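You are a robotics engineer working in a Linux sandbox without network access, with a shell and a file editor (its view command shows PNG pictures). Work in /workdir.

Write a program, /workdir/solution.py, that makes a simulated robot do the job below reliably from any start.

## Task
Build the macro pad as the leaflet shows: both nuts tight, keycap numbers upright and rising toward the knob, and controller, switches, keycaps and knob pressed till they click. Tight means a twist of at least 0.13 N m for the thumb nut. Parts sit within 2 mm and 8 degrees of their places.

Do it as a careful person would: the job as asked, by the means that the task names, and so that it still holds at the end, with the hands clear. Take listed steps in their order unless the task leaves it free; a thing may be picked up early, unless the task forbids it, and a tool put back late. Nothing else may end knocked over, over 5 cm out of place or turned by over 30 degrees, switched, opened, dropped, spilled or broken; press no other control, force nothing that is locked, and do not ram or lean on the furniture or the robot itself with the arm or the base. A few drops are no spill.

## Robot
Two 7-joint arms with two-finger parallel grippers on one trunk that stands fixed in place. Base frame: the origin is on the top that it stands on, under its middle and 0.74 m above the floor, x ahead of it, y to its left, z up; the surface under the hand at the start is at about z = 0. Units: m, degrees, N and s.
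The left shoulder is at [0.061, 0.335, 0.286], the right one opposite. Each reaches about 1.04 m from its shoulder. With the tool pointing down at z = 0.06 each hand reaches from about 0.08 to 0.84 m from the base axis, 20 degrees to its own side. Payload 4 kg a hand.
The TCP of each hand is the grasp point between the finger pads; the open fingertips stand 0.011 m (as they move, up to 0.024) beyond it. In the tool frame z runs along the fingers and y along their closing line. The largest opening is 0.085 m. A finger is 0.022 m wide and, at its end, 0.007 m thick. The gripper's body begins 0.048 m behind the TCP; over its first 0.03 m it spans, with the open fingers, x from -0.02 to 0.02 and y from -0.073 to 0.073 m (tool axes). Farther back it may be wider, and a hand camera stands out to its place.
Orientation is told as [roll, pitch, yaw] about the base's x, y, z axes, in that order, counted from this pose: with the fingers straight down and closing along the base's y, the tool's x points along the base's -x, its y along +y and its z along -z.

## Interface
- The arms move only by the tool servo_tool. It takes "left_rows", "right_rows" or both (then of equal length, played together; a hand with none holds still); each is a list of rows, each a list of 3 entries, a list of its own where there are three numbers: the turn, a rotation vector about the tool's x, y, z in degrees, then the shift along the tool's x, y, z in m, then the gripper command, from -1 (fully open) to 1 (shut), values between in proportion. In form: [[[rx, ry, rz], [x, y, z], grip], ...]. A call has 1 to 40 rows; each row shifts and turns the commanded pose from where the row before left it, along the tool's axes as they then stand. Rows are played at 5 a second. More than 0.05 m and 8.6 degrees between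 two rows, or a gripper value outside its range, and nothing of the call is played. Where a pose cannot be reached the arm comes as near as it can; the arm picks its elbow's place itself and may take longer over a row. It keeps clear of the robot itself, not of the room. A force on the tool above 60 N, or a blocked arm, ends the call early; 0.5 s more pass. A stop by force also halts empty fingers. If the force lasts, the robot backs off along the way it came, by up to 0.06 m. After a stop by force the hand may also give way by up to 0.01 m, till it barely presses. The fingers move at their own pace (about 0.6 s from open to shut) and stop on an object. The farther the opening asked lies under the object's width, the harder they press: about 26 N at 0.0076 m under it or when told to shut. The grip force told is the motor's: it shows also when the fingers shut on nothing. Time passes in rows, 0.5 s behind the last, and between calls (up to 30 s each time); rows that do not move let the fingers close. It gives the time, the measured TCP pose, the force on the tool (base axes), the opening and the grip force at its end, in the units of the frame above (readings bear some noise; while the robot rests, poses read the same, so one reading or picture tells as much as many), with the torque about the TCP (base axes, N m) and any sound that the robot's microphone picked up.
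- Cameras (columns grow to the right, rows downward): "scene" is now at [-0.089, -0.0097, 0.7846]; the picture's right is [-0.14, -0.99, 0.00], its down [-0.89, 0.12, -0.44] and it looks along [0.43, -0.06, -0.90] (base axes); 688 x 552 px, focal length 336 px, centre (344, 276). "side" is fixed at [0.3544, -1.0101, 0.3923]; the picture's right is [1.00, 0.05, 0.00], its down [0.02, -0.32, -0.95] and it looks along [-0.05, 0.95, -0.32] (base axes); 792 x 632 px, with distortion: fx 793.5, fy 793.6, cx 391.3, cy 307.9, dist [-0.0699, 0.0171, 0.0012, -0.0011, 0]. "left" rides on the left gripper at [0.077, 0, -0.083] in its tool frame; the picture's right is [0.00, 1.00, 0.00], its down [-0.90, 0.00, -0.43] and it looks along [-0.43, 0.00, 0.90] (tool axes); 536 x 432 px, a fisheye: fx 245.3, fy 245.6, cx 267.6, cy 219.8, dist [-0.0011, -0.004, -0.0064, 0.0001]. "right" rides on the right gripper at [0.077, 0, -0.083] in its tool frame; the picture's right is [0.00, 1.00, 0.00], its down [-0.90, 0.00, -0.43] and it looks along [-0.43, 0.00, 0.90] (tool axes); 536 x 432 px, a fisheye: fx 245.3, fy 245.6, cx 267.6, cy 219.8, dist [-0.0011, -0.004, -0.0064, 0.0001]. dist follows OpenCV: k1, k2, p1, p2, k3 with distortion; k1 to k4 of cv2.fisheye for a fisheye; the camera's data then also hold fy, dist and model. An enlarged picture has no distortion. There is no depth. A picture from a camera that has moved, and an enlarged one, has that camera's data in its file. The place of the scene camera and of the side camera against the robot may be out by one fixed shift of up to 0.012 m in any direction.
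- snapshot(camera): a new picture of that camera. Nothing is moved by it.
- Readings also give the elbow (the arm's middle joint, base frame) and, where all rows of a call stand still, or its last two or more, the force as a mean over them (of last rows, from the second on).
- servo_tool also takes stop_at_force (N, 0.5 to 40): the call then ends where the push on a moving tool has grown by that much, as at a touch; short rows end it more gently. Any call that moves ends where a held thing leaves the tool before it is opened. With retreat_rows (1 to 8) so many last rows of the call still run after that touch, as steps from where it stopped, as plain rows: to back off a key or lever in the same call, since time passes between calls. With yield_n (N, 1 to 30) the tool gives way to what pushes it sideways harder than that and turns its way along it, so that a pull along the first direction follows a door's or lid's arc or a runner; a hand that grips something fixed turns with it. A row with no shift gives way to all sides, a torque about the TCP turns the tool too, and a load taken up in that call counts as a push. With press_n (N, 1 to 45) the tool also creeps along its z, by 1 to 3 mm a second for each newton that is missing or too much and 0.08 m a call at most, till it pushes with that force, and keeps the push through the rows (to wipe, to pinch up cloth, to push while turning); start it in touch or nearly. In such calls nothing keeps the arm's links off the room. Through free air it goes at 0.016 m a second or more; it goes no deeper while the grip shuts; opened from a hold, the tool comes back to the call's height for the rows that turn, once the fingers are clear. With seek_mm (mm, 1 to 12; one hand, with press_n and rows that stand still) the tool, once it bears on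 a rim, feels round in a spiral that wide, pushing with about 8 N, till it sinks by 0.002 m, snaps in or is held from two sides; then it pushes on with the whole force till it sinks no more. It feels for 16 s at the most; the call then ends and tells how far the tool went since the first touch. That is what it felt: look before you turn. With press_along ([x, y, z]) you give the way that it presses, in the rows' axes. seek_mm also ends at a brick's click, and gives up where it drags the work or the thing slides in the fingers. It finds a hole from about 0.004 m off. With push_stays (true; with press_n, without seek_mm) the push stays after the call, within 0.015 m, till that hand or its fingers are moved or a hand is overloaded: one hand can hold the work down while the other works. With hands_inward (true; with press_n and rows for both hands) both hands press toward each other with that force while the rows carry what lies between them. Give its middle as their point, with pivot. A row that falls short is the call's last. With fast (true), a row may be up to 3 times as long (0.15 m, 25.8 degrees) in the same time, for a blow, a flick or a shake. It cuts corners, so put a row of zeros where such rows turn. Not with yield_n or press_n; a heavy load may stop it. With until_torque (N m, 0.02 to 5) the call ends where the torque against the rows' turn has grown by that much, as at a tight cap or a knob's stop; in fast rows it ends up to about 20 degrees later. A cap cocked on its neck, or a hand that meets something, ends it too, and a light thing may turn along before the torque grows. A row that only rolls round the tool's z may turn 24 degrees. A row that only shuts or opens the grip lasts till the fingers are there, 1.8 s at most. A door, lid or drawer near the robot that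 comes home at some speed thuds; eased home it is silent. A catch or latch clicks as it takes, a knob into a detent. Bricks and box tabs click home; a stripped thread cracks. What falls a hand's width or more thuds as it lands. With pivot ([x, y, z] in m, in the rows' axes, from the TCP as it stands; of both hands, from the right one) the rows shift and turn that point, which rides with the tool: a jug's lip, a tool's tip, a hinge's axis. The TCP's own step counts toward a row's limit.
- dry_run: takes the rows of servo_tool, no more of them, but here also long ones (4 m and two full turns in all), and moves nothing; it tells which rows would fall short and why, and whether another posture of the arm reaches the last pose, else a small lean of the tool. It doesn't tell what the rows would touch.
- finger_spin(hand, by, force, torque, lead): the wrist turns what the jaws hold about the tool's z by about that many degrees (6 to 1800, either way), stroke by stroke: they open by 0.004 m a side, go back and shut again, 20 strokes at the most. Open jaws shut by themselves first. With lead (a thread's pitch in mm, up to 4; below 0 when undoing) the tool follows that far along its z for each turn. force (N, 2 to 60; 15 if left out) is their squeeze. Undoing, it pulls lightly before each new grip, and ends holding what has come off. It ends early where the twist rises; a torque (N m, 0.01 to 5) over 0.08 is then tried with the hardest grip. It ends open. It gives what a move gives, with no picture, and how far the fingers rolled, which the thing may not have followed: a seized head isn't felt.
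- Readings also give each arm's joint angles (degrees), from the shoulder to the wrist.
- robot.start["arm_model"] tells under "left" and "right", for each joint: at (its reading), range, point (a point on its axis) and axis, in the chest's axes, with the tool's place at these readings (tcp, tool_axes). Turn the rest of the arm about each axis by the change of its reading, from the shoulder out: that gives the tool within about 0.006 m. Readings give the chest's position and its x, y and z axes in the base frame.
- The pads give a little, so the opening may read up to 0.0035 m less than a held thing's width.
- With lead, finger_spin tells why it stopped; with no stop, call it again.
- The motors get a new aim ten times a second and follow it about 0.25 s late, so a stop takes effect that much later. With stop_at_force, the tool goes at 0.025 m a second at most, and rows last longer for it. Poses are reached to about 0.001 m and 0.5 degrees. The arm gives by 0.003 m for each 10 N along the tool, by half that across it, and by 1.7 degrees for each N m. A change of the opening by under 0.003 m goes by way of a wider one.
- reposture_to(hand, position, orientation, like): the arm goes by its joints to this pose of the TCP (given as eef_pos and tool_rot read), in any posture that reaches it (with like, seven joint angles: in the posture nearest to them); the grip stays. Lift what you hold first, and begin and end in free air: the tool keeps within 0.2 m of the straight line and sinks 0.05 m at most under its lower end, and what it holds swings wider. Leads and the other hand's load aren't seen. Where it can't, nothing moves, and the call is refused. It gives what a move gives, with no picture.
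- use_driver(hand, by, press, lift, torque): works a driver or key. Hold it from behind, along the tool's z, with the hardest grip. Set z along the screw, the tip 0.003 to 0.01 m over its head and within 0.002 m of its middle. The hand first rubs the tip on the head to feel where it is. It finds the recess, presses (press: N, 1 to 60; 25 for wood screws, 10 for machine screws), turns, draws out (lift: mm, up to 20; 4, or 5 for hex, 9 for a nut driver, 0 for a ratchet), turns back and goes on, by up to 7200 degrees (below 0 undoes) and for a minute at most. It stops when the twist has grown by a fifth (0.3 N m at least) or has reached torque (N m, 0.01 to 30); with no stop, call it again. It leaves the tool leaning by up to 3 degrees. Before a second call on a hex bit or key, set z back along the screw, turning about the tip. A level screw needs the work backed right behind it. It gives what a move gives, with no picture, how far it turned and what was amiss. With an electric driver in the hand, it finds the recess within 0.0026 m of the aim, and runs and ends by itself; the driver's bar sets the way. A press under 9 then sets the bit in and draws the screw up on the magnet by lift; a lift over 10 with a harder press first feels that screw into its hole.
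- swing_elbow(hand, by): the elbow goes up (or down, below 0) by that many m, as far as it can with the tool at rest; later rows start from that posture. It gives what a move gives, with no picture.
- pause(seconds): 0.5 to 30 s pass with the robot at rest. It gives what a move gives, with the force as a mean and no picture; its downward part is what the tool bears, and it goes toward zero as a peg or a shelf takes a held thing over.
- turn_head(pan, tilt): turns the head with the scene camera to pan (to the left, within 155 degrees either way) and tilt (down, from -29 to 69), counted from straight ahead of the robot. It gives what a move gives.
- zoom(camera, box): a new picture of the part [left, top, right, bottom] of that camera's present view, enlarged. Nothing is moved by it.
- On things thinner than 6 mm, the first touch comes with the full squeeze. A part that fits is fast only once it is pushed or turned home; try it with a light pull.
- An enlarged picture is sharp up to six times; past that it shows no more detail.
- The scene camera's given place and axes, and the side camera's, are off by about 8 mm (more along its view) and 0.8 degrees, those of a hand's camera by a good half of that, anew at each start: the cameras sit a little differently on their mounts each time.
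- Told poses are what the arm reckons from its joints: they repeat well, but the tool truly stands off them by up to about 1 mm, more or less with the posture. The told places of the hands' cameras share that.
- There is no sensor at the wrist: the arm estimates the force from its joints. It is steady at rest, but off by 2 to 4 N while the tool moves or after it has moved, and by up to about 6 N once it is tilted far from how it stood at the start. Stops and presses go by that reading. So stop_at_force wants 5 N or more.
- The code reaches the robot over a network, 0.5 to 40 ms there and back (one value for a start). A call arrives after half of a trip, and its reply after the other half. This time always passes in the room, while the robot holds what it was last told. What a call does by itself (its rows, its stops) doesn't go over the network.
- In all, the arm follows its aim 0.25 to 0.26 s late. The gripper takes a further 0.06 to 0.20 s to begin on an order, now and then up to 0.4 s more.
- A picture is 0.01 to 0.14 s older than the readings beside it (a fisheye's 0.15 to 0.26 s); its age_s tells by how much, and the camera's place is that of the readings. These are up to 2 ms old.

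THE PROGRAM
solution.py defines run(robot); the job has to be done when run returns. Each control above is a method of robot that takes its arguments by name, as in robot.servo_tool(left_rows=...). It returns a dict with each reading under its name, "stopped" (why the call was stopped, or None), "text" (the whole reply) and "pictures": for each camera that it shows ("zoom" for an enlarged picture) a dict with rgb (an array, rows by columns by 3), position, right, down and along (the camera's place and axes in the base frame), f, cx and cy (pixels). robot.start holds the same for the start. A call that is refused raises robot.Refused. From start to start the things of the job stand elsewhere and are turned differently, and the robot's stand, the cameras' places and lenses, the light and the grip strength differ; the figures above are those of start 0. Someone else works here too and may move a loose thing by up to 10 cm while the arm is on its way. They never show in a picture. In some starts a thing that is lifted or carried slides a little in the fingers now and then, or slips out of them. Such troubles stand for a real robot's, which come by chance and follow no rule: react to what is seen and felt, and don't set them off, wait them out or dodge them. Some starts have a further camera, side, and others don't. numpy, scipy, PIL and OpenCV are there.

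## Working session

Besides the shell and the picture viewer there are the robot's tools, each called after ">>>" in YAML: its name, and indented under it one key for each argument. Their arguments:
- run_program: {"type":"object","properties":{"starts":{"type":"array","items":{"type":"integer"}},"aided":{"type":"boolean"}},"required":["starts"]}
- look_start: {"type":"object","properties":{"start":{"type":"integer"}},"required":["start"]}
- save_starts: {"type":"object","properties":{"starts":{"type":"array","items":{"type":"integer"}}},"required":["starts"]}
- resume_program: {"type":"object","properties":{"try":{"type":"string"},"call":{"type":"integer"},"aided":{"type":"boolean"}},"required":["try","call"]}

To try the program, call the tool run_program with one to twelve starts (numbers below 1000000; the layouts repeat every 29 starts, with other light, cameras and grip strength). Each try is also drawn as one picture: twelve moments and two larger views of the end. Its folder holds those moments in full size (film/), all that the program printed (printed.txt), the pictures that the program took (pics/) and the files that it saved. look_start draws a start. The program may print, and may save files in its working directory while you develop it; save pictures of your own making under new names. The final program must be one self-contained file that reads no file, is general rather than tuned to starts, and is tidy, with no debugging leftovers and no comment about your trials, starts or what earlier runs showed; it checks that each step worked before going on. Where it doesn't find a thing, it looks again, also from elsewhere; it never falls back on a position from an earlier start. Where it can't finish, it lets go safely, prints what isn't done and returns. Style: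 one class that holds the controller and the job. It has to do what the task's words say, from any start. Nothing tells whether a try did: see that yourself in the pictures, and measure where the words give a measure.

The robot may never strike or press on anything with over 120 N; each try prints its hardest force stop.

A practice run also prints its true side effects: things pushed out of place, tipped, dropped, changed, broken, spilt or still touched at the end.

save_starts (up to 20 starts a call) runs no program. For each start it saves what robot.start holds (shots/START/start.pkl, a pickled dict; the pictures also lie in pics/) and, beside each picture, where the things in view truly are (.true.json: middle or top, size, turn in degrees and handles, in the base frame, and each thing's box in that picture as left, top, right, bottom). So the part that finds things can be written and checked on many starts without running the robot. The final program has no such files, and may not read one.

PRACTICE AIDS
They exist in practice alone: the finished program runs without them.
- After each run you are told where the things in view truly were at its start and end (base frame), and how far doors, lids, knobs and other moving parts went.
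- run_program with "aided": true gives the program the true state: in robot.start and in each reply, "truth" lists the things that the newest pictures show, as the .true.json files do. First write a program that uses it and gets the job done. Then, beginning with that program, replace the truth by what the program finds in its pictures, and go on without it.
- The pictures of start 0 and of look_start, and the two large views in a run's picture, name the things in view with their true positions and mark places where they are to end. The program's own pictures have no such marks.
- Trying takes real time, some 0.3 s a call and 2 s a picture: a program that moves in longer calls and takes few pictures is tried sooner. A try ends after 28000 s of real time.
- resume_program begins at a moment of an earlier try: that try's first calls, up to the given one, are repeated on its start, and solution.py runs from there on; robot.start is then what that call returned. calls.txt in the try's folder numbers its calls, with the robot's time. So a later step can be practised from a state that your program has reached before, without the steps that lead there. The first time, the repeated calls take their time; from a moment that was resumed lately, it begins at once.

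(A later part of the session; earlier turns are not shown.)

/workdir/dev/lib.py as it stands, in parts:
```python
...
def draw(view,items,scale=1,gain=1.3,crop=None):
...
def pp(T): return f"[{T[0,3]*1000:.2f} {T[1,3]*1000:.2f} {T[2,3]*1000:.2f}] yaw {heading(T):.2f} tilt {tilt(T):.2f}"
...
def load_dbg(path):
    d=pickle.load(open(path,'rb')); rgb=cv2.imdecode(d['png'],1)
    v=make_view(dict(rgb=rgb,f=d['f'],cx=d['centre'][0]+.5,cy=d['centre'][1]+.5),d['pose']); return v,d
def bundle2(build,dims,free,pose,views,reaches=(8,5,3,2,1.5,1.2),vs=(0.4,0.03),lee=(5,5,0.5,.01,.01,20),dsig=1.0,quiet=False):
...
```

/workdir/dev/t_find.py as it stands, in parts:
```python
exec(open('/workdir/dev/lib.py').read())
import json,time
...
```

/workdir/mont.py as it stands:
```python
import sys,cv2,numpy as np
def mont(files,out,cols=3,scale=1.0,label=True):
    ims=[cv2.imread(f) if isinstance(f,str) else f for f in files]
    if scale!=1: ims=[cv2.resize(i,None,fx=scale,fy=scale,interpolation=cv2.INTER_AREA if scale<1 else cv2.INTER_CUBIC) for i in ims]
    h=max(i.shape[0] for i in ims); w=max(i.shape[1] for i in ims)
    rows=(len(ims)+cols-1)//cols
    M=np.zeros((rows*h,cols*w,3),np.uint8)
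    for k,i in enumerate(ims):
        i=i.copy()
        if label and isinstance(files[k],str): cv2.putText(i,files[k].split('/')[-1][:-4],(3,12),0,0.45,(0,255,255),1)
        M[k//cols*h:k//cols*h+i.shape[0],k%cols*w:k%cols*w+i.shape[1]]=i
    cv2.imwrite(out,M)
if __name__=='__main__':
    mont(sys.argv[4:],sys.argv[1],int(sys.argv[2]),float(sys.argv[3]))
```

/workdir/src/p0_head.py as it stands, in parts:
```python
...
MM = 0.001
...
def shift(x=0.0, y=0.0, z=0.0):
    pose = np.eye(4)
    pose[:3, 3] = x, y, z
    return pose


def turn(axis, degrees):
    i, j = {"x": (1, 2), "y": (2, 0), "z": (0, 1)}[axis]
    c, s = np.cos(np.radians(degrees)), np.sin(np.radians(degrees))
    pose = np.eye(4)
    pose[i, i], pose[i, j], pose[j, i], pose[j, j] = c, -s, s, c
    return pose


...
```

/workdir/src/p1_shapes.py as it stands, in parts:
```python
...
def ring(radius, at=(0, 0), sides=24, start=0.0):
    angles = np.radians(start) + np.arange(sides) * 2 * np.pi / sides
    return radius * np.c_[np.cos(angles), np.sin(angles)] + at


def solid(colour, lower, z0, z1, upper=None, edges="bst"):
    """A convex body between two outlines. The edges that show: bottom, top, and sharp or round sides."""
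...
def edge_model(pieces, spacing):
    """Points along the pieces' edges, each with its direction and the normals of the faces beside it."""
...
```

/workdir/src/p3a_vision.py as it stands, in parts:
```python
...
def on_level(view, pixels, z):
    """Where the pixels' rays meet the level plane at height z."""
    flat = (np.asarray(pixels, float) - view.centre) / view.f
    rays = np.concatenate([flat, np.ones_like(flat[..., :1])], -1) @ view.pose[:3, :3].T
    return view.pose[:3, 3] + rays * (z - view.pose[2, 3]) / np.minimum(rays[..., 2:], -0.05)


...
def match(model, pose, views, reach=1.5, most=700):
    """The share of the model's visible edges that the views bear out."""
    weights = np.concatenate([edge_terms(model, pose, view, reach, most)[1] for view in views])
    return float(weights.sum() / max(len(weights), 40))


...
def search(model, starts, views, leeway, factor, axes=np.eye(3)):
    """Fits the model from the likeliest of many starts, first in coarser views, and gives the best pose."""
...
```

View /tmp/m.png

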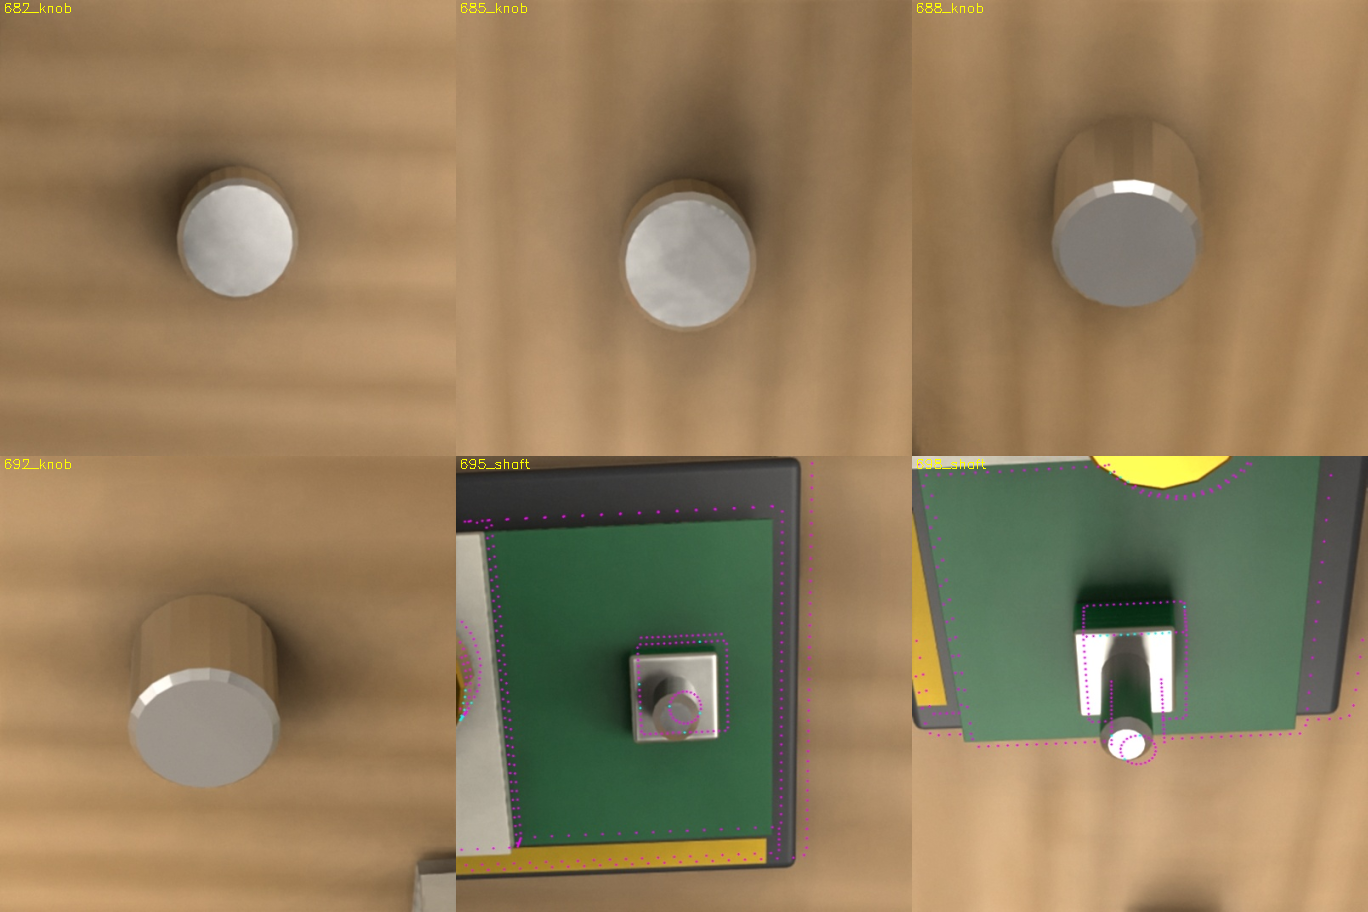

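```bash
cd /workdir; sed -n '64,100p' dev/lib.py; cat > dev/t_knob.py <<'EOF'
exec(open('/workdir/dev/lib.py').read())
views=[load_dbg(f'runs/018_start2/dbg/{n}_knob.pkl')[0] for n in (682,685,688,692)]
def build(d): return edge_model([solid("grey", ring(d['r'], sides=24), 0, d['h1'], edges="brt"),solid("grey", ring(d['r'], sides=24), d['h1'], d['h'], ring(d['r2'],sides=24), edges="t")], 0.7)
# centre from top-circle pixels
for v,px in zip(views,[(237/.85,240/.85),(231/.85,263/.85),(215/.85,250/.85),(204/.85,279/.85)]): print([on_level(v,px,z)[:2]*1000 for z in (0.014,0.016,0.018)])
best=None
for h in (14,15,16,17):
    c=np.mean([on_level(v,px,h*MM)[:2] for v,px in zip(views,[(237/.85,240/.85),(231/.85,263/.85),(215/.85,250/.85),(204/.85,279/.85)])],0)
    r=bundle2(build,dict(r=10,h1=h-1,h=h,r2=9),['r','h1','h','r2'],shift(*c),views,reaches=(12,8,5,3,2,1.5,1.2),vs=(0.6,0.03),dsig=1.5)
    print(r[:2] if isinstance(r,tuple) else r)
EOF
python3 dev/t_knob.py
```

```text
def load_dbg(path):
    d=pickle.load(open(path,'rb')); rgb=cv2.imdecode(d['png'],1)
    v=make_view(dict(rgb=rgb,f=d['f'],cx=d['centre'][0]+.5,cy=d['centre'][1]+.5),d['pose']); return v,d
def bundle2(build,dims,free,pose,views,reaches=(8,5,3,2,1.5,1.2),vs=(0.4,0.03),lee=(5,5,0.5,.01,.01,20),dsig=1.0,quiet=False):
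    told=[getattr(v,'told',v.pose).copy() for v in views]
    for v,t in zip(views,told): v.told=t
    nv=len(views); nd=len(free); N=6+nd+6*nv; wob=np.zeros((nv,6)); d0=dict(dims); dims=dict(dims); pose0=pose.copy()
    for reach in reaches:
        for it in range(4):
            m=build(dims); dm=[]
            for k in free:
                for eps in (1e-4,-1e-4):
                    m2=build({**dims,k:dims[k]+eps})
                    if m2.points.shape==m.points.shape: break
                dm.append((m2.points-m.points)/eps)
            pr=np.r_[np.array(lee[:3])*MM,np.radians(lee[3:]),[dsig]*nd,([vs[0]*MM]*3+[np.radians(vs[1])]*3)*nv]**-2.0
            cur=np.r_[difference(pose,pose0),[dims[k]-d0[k] for k in free],wob.ravel()]
            H=np.diag(pr); g=-pr*cur; sc=[]
            for i,v in enumerate(views):
                v.pose=moved(told[i],wob[i]); idx,_,_=visible_edges(m,pose,v)
                o,w,J,P=edge_terms(m,pose,v,reach)[:4]; sc.append(w.mean()); w=w/(4*reach**2)
                A=np.zeros((len(o),N)); A[:,:6]=J
                for j in range(nd): A[:,6+j]=np.sum(J[:,:3]*(dm[j][idx]@pose[:3,:3].T),1)
                A[:,6+nd+6*i:12+nd+6*i]=-np.c_[J[:,:3],np.cross(P-v.pose[:3,3],J[:,:3])]
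                H+=A.T@(A*w[:,None]); g+=A.T@(o*w)
            x=np.linalg.solve(H,g); pose=moved(pose,x[:6])
            for j,k in enumerate(free): dims[k]+=x[6+j]
            wob+=x[6+nd:].reshape(nv,6)
    sd=np.sqrt(np.diag(np.linalg.inv(H)))
    if not quiet:
        print('pose',pp(pose),'scores',np.array(sc).round(2))
        print('  '.join(f"{k}={dims[k]:.2f}({sd[6+j]:.2f})" for j,k in enumerate(free)),'wobble mm',np.abs(wob[:,:3]).max(0)*1000)
    return pose,dims,build(dims),np.mean(sc)
[array([ 465.217, -233.823]), array([ 465.569, -233.78 ]), array([ 465.921, -233.737])]
[array([ 465.765, -234.779]), array([ 465.719, -234.413]), array([ 465.672, -234.048])]
[array([ 466.202, -232.031]), array([ 466.233, -233.47 ]), array([ 466.264, -234.91 ])]
[array([ 468.61 , -234.817]), array([ 466.883, -234.827]), array([ 465.156, -234.837])]
pose [465.82 -234.42 0.42] yaw -3.97 tilt 0.00 scores [0.51 0.5  0.54 0.56]
r=9.80(0.03)  h1=14.80(0.13)  h=14.80(0.13)  r2=9.80(0.03) wobble mm [0.464 0.638 1.497]
(array([[ 0.998,  0.069,  0.   ,  0.466],
       [-0.069,  0.998, -0.   , -0.234],
       [-0.   ,  0.   ,  1.   ,  0.   ],
       [ 0.   ,  0.   ,  0.   ,  1.   ]]), {'r': np.float64(9.799188444106294), 'h1': np.float64(14.804269503535389), 'h': np.float64(14.802865618400428), 'r2': np.float64(9.796670335681423)})
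pose [465.82 -234.42 0.41] yaw -3.99 tilt 0.00 scores [0.51 0.49 0.54 0.56]
r=9.80(0.03)  h1=14.82(0.13)  h=14.82(0.13)  r2=9.80(0.03) wobble mm [0.462 0.637 1.482]
(array([[ 0.998,  0.07 ,  0.   ,  0.466],
       [-0.07 ,  0.998, -0.   , -0.234],
       [-0.   ,  0.   ,  1.   ,  0.   ],
       [ 0.   ,  0.   ,  0.   ,  1.   ]]), {'r': np.float64(9.799743730004314), 'h1': np.float64(14.820688833221588), 'h': np.float64(14.821259408609473), 'r2': np.float64(9.79893428087173)})
pose [465.83 -234.42 0.39] yaw -3.99 tilt 0.00 scores [0.51 0.5  0.54 0.56]
r=9.80(0.03)  h1=14.84(0.13)  h=14.84(0.13)  r2=9.80(0.03) wobble mm [0.461 0.637 1.484]
(array([[ 0.998,  0.07 ,  0.   ,  0.466],
       [-0.07 ,  0.998, -0.   , -0.234],
       [-0.   ,  0.   ,  1.   ,  0.   ],
       [ 0.   ,  0.   ,  0.   ,  1.   ]]), {'r': np.float64(9.797965292099901), 'h1': np.float64(14.836555507829459), 'h': np.float64(14.838310321254468), 'r2': np.float64(9.798334762209533)})
pose [465.83 -234.41 0.38] yaw -4.01 tilt 0.00 scores [0.5  0.48 0.54 0.56]
r=9.80(0.03)  h1=14.85(0.13)  h=14.86(0.13)  r2=9.81(0.03) wobble mm [0.454 0.622 1.44 ]
(array([[ 0.998,  0.07 , -0.   ,  0.466],
       [-0.07 ,  0.998, -0.   , -0.234],
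       [-0.   ,  0.   ,  1.   ,  0.   ],
       [ 0.   ,  0.   ,  0.   ,  1.   ]]), {'r': np.float64(9.80315842447087), 'h1': np.float64(14.853359184150131), 'h': np.float64(14.857183880263962), 'r2': np.float64(9.80523080963687)})
```

```bash
cd /workdir; cat > dev/t_knob.py <<'EOF'
exec(open('/workdir/dev/lib.py').read())
views=[load_dbg(f'runs/018_start2/dbg/{n}_knob.pkl')[0] for n in (682,685,688,692)]
def build(d): return edge_model([solid("grey", ring(d['r'], sides=24), 0, d['h1'], edges="brt"),solid("grey", ring(d['r'], sides=24), d['h1'], d['h'], ring(d['r2'],sides=24), edges="t")], 0.7)
def top(d): return edge_model([solid("grey", ring(d['r2'], sides=24), 0, d['h'], edges="t")], 0.7)
pose,d,_,_=bundle2(top,dict(h=15,r2=9.8),['h','r2'],shift(0.4658,-0.2344),views,reaches=(8,5,3,2,1.5,1.2),vs=(0.5,0.03),dsig=1.5,lee=(5,5,0.01,.01,.01,20))
for v in views: v.told=v.pose.copy()
for r,h1 in ((10.6,0.8),(11,1),(10.3,0.5)):
    p,d2,m,_=bundle2(build,dict(d,r=r,h1=d['h']-h1),['r','h1','h','r2'],pose,views,reaches=(2.5,2,1.5,1.2),vs=(0.3,0.03),dsig=1,lee=(5,5,1,.01,.01,20))
cv2.imwrite('/tmp/m.png',np.hstack([draw(v,[(m,p)],1.3,crop=360) for v in views]))
EOF
python3 dev/t_knob.py
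```

```text
pose [465.97 -234.31 0.00] yaw -3.84 tilt 0.00 scores [0.48 0.42 0.57 0.55]
h=15.85(0.54)  r2=9.79(0.04) wobble mm [0.375 0.503 0.481]
pose [465.87 -234.38 0.92] yaw -4.24 tilt 0.00 scores [0.47 0.45 0.52 0.55]
r=9.79(0.03)  h1=14.85(0.13)  h=14.86(0.13)  r2=9.80(0.03) wobble mm [0.084 0.131 0.338]
pose [465.93 -234.33 -0.31] yaw -3.99 tilt 0.00 scores [0.29 0.28 0.27 0.27]
r=10.55(0.05)  h1=14.02(0.38)  h=16.23(0.30)  r2=9.80(0.03) wobble mm [0.065 0.107 0.165]
pose [465.85 -234.37 1.11] yaw -3.80 tilt 0.00 scores [0.43 0.48 0.56 0.58]
r=9.86(0.03)  h1=14.83(0.13)  h=14.85(0.13)  r2=9.87(0.03) wobble mm [0.086 0.088 0.244]
```

View /tmp/m.png

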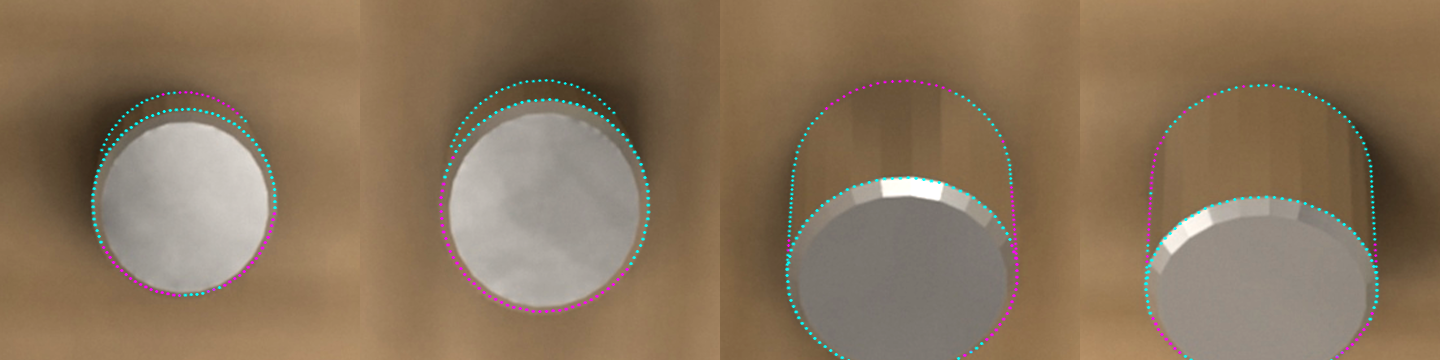

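```bash
cd /workdir; cat > dev/t_knob.py <<'EOF'
exec(open('/workdir/dev/lib.py').read())
views=[load_dbg(f'runs/018_start2/dbg/{n}_knob.pkl')[0] for n in (682,685,688,692)]
def build(d): return edge_model([solid("grey", ring(d['r'], sides=24), 0, d['h1'], edges="brt"),solid("grey", ring(d['r'], sides=24), d['h1'], d['h'], ring(d['r2'],sides=24), edges="t")], 0.7)
def top(d): return edge_model([solid("grey", ring(d['r2'], sides=24), 0, d['h'], edges="t")], 0.7)
pose,d,_,_=bundle2(top,dict(h=16,r2=8.8),['h','r2'],shift(0.4658,-0.2344),views,reaches=(4,3,2,1.5,1.2),vs=(0.5,0.03),dsig=0.5,lee=(5,5,0.01,.01,.01,20))
for v in views: v.told=v.pose.copy()
for r,h1 in ((10,1),(9.8,1.2)):
    p,d2,m,_=bundle2(build,dict(d,r=r,h1=d['h']-h1),['r','h1','h','r2'],pose,views,reaches=(2.5,2,1.5,1.2),vs=(0.3,0.03),dsig=1,lee=(5,5,1,.01,.01,20))
cv2.imwrite('/tmp/m.png',np.hstack([draw(v,[(m,p)],1.1,crop=360) for v in views]))
EOF
python3 dev/t_knob.py
```

```text
pose [465.45 -234.25 -0.00] yaw -3.36 tilt 0.00 scores [0.9  0.87 0.17 0.26]
h=15.99(0.38)  r2=9.03(0.04) wobble mm [0.288 0.384 0.085]
pose [465.49 -234.22 0.31] yaw -3.73 tilt 0.00 scores [0.68 0.7  0.1  0.14]
r=10.02(0.03)  h1=15.07(0.25)  h=15.71(0.25)  r2=9.03(0.03) wobble mm [0.039 0.035 0.073]
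pose [465.48 -234.22 0.32] yaw -3.82 tilt 0.00 scores [0.69 0.71 0.1  0.14]
r=10.02(0.03)  h1=14.91(0.26)  h=15.72(0.25)  r2=9.03(0.03) wobble mm [0.041 0.047 0.058]
```

View /tmp/m.png

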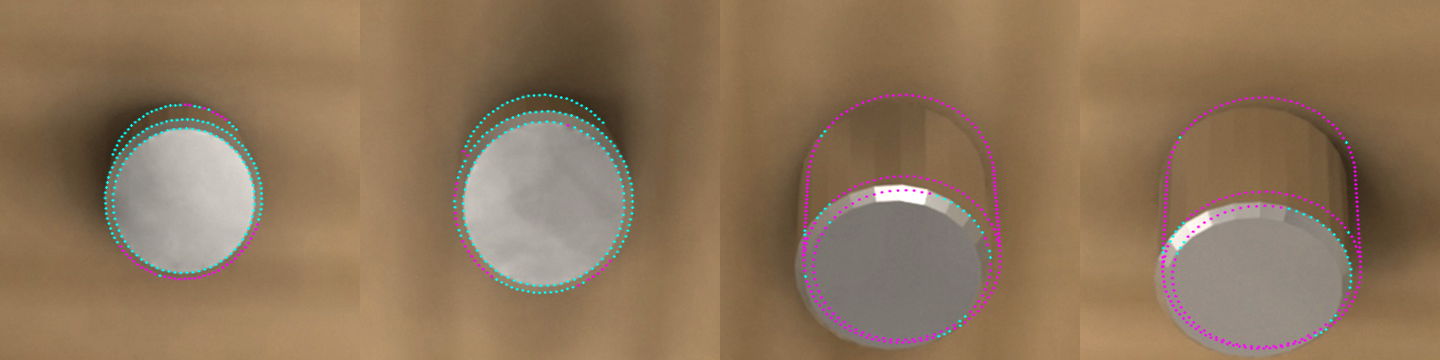

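```bash
cd /workdir; cat > dev/t_knob.py <<'EOF'
exec(open('/workdir/dev/lib.py').read())
views=[load_dbg(f'runs/018_start2/dbg/{n}_knob.pkl')[0] for n in (682,685,688,692)]
def build(d): return edge_model([solid("grey", ring(d['r'], sides=24), 0, d['h1'], edges="brt"),solid("grey", ring(d['r'], sides=24), d['h1'], d['h'], ring(d['r2'],sides=24), edges="t")], 0.7)
for h in (15,15.5,16,16.5,17):
    m=build(dict(r=10,r2=9,h=h,h1=h-1)); out=[]
    for v in views:
        starts=[shift(0.4655+x*MM,-0.2342+y*MM,0)@turn('z',-4) for x in range(-3,4) for y in range(-3,4)]
        p=search(m,starts,[v],(2,2,1,1,1,3),4); out.append(f"{match(m,p,[v]):.2f} {pp(p)}")
    print(h,*out,sep='\n   ')
EOF
python3 dev/t_knob.py
```

```text
15
   0.68 [465.42 -233.81 1.14] yaw -4.00 tilt 0.27
   0.71 [465.73 -234.54 0.99] yaw -3.77 tilt 0.34
   0.53 [466.21 -233.86 1.59] yaw -3.41 tilt 0.52
   0.51 [466.50 -234.82 1.45] yaw -3.24 tilt 0.32
15.5
   0.69 [465.41 -233.83 0.81] yaw -3.88 tilt 0.14
   0.72 [465.73 -234.57 0.54] yaw -3.76 tilt 0.17
   0.55 [466.21 -233.83 1.06] yaw -3.37 tilt 0.47
   0.58 [466.04 -234.88 1.35] yaw -3.23 tilt 0.71
16
   0.69 [465.36 -233.84 0.36] yaw -3.96 tilt 0.09
   0.72 [465.74 -234.62 0.09] yaw -3.79 tilt 0.07
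   0.55 [466.21 -233.48 0.25] yaw -3.60 tilt 0.06
   0.58 [466.75 -234.85 0.27] yaw -3.68 tilt 0.03
16.5
   0.69 [465.34 -233.85 -0.01] yaw -3.91 tilt 0.23
   0.72 [465.74 -234.66 -0.36] yaw -3.76 tilt 0.23
   0.54 [466.21 -233.34 -0.35] yaw -3.74 tilt 0.18
   0.56 [467.42 -234.82 -0.75] yaw -4.00 tilt 0.71
17
   0.66 [465.48 -234.02 -0.24] yaw -3.83 tilt 0.71
   0.72 [465.75 -234.71 -0.81] yaw -3.76 tilt 0.41
   0.52 [466.21 -233.42 -0.78] yaw -3.55 tilt 0.10
   0.52 [467.18 -234.86 -1.05] yaw -4.08 tilt 0.51
```

```bash
cd /workdir; python3 - <<'EOF'
import json,glob,collections
C=collections.defaultdict(list)
for s in range(20):
    seen={}
    for f in glob.glob(f'shots/{s}/pics/*.true.json'):
        d=json.load(open(f)); d=d if isinstance(d,list) else d.get('things',d)
        for t in d: seen[(t['name'],tuple(t.get('centre',t.get('middle'))))]=t
    for t in seen.values():
        n=t['name'] if 'cap' not in t['name'] else 'cap'
        C[(n,tuple(t.get('foot_top_z')),t.get('tilt'))].append(s)
for k,v in sorted(C.items()): print(k,dict(collections.Counter(v)))
EOF
```

```text
('blue controller', (0.0, 0.011), 0) {0: 1, 1: 1, 2: 1, 3: 1, 4: 1, 5: 1, 6: 1, 7: 1, 8: 1, 9: 1, 10: 1, 11: 1, 12: 1, 13: 1, 14: 1, 15: 1, 16: 1, 17: 1, 18: 1, 19: 1}
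('cap', (0.0, 0.012), 0) {0: 4, 1: 4, 2: 4, 3: 4, 4: 4, 5: 4, 6: 4, 7: 4, 8: 4, 9: 5, 10: 4, 11: 4, 12: 4, 13: 4, 14: 4, 15: 4, 16: 4, 17: 4, 18: 4, 19: 4}
('circuit board', (0.0, 0.022), 0) {1: 1, 12: 1}
('circuit board', (0.0, 0.026), 6) {5: 1}
('circuit board', (0.0, 0.036), 17) {0: 1}
('circuit board', (0.005, 0.036), 2) {13: 1}
('circuit board', (0.005, 0.04), 3) {16: 1}
('circuit board', (0.012, 0.034), 0) {2: 1, 3: 1, 4: 1, 6: 1, 7: 1, 8: 1, 9: 1, 10: 1, 11: 1, 14: 1, 15: 1, 17: 1, 18: 1, 19: 1}
('key switch', (-0.003, 0.018), 110) {19: 1}
('key switch', (-0.003, 0.02), 31) {0: 5, 1: 5, 2: 6, 3: 6, 4: 6, 5: 6, 6: 5, 7: 5, 8: 5, 9: 5, 10: 6, 11: 6, 12: 6, 13: 6, 14: 5, 15: 6, 16: 6, 17: 6, 18: 6, 19: 5}
('key switch', (0.008, 0.026), 0) {14: 1}
('key switch', (0.011, 0.029), 0) {0: 1, 1: 1, 6: 1, 7: 1, 8: 1}
('macro pad base', (0.0, 0.034), 0) {0: 1, 1: 1, 2: 1, 3: 1, 4: 1, 5: 1, 6: 1, 7: 1, 8: 1, 9: 1, 10: 1, 11: 1, 12: 1, 13: 1, 14: 1, 15: 1, 16: 1, 17: 1, 18: 1, 19: 1}
('switch plate', (0.012, 0.017), 0) {0: 1, 1: 1, 2: 1, 3: 1, 4: 1, 5: 1, 6: 1, 7: 1, 8: 1, 9: 1, 10: 1, 11: 1, 12: 1, 13: 1, 14: 1, 15: 1, 16: 1, 17: 1, 18: 1, 19: 1}
('thumb nut', (0.0, 0.012), 0) {0: 2, 1: 2, 2: 2, 3: 2, 4: 2, 5: 2, 6: 2, 7: 2, 8: 2, 9: 2, 10: 2, 11: 2, 12: 2, 13: 2, 14: 2, 15: 2, 16: 2, 17: 2, 18: 2, 19: 2}
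```

```bash
cd /workdir; grep 'roll\|stroke\|=====\|seating' runs/016_start2/log.txt | head -64 | cut -c1-150
```

```text
c234 t0 r0 ===== 3 nut
c253 t290 r21 seating 0.152 0.000 0.032 [46 21 -0 128 -2 31 149] 179.189
c263 t300 r34 roll -30 190 [43.80 27.80 -2.60 130.70 1.30 21.30 146.50]
c266 t304 r42 stroke 168.750 4.870 2.865 16.800 (0.200 0.400 -2.400) (0.050 -0.030 0.070)
c266 t304 r42 roll -195 15 [78.70 33.40 45 131.80 -48.30 32.60 29.70]
c279 t318 r62 stroke 236.250 4.332 2.546 16.800 (0.400 -4.000 -0.400) (0.140 0.020 0.050)
c279 t318 r62 roll -240 0 [85.20 37.10 54.70 131.70 -53.60 38.20 -6.50]
c289 t332 r83 stroke 258.750 3.709 3.184 16.800 (0.600 -4.300 3.800) (0.180 0.050 0.010)
c289 t332 r83 roll -285 15 [79.40 33.40 45.10 131.50 -46.70 32.80 -32.70]
c300 t348 r109 stroke 281.250 2.820 4.275 16.800 (-2.800 -3.000 -0.500) (0.290 0.060 0.170)
c300 t348 r110 roll -285 70 [69.70 30.20 30.50 131.20 -34.80 26.90 -41.80]
c313 t362 r128 stroke 33.750 2.910 2.751 16.500 (0.900 -2.400 -0.400) (0.030 -0.130 0.070)
c313 t362 r128 roll -25 300 [16 36.30 -42.90 129.30 49.50 32.60 122.50]
c316 t367 r144 stroke 281.250 2.244 11.008 16.800 (0.900 -4.100 -1.200) (0.120 0.150 -0.150)
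c316 t367 r144 roll -300 55 [72.20 30.90 33.70 131.40 -37.80 27.20 -69.20]
c329 t384 r169 stroke 281.250 1.655 3.282 16.800 (1.000 -3.900 -1.000) (0.200 0.270 -0.100)
c329 t384 r169 roll -295 60 [71.40 30.80 32.60 131.40 -37 26.80 -51.30]
c339 t396 r189 stroke 33.750 1.436 10.795 18.200 (4.600 -1.800 -0.400) (0.070 0.030 -0.120)
c339 t396 r190 roll -30 300 [16 36 -42.10 129.30 48.30 31.70 122.90]
c342 t402 r206 stroke 281.250 0.968 10.844 18.200 (1.200 -3.000 -0.400) (0.060 -0.120 0.000)
c342 t402 r206 roll -300 55 [72.60 31.20 34.30 131.30 -38.60 27.50 -69.40]
c353 t416 r230 stroke 236.250 0.720 2.669 16.800 (-1.800 -2.000 0.300) (-0.030 0.100 0.030)
c353 t416 r230 roll -250 110 [61.40 29 19.50 131.10 -24.40 23.30 -20.40]
c356 t420 r239 stroke 101.250 -0.273 10.784 16.800 (0.900 0.300 -0.900) (-0.100 -0.070 0.310)
c356 t420 r239 roll -300 0 [88.60 40.60 59.90 131.80 -58 41.40 -85.70]
c369 t433 r255 stroke 56.250 0.510 8.107 17.500 (0.600 -2.300 3.200) (-0.080 0.040 0.030)
c369 t433 r255 roll -105 260 [30.60 30.50 -21 130 26.90 23.50 69.50]
c372 t436 r260 stroke 56.250 -0.012 4.963 18.200 (-2.000 1.000 -1.000) (-0.010 0.050 0.030)
c372 t436 r260 roll -155 205 [41.40 28.90 -6.90 130.20 8.70 21.40 31.70]
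c375 t439 r265 stroke 56.250 0.531 0.855 17.200 (2.800 -0.900 0.400) (0.240 -0.020 -0.190)
c375 t439 r265 roll -205 150 [52.50 28.40 7.70 130.80 -10 21 -5.30]
c378 t442 r270 stroke 56.250 0.050 0.620 17.200 (-0.200 -1.400 -1.300) (-0.060 0.250 0.140)
c384 t448 r275 ===== 4 controller
c389 t461 r284 389_controller 0.206 -0.035 0.546 [207.3 -170.2 10.1] yaw -135.5 tilt 100.5
c395 t473 r292 395_controller 0.820 0.677 0.643 [201.9 372.6 -0.3] yaw -132.6 tilt 0.2
c409 t486 r303 seating 0.554 0.000 0.013 [64 35 -0 100 0 45 118] 179.811
c434 t512 r338 ===== 5 switch
c456 t546 r371 seating 0.229 0.004 0.018 [58 31 -0 107 -4 46 -145] 174.792
c469 t563 r399 seating 0.014 0.003 0.020 [60 30 -0 111 -1 41 -153] 178.732
c480 t572 r415 seating 0.014 0.003 0.020 [61 29 -0 111 0 40 -156] 179.175
c489 t581 r433 seating 0.014 0.003 0.020 [60 30 -0 111 -1 41 -154] 178.692
c497 t589 r446 seating 0.020 0.003 0.020 [59 30 -0 110 -2 41 -152] 177.892
c505 t596 r461 seating 0.022 0.003 0.020 [59 30 -0 110 -2 41 -152] 177.890
c545 t639 r509 seating 0.080 0.001 0.021 [61 30 -0 111 0 40 -148] 179.112
c570 t664 r535 ===== 6 switch
c614 t741 r610 seating 0.293 0.001 0.022 [58 28 0 114 0 39 -151] 178.712
c640 t767 r644 ===== 7 switch
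c656 t782 r659 seating 0.361 0.002 0.021 [59 29 0 113 -0 37 28] 178.757
c678 t811 r689 ===== 8 switch
c721 t884 r762 seating 0.107 0.001 0.026 [55 26 -0 119 1 36 -143] 178.914
c746 t909 r799 ===== 9 switch
c763 t939 r828 seating 0.080 0.003 0.021 [56 28 0 115 -13 30 41] 169.893
c788 t964 r875 ===== 10 switch
c805 t984 r896 seating 0.666 0.001 0.013 [63 35 0 100 -0 46 -155] 178.872
c828 t1015 r948 ===== 11 keycap F1
c860 t1088 r1021 seating 0.257 0.001 0.027 [53 26 0 118 -7 37 -50] 175.842
c885 t1113 r1059 ===== 12 keycap F2
c901 t1144 r1088 seating 0.289 0.000 0.026 [57 26 -0 117 -3 34 -142] 177.076
c925 t1173 r1137 ===== 13 keycap F3
```

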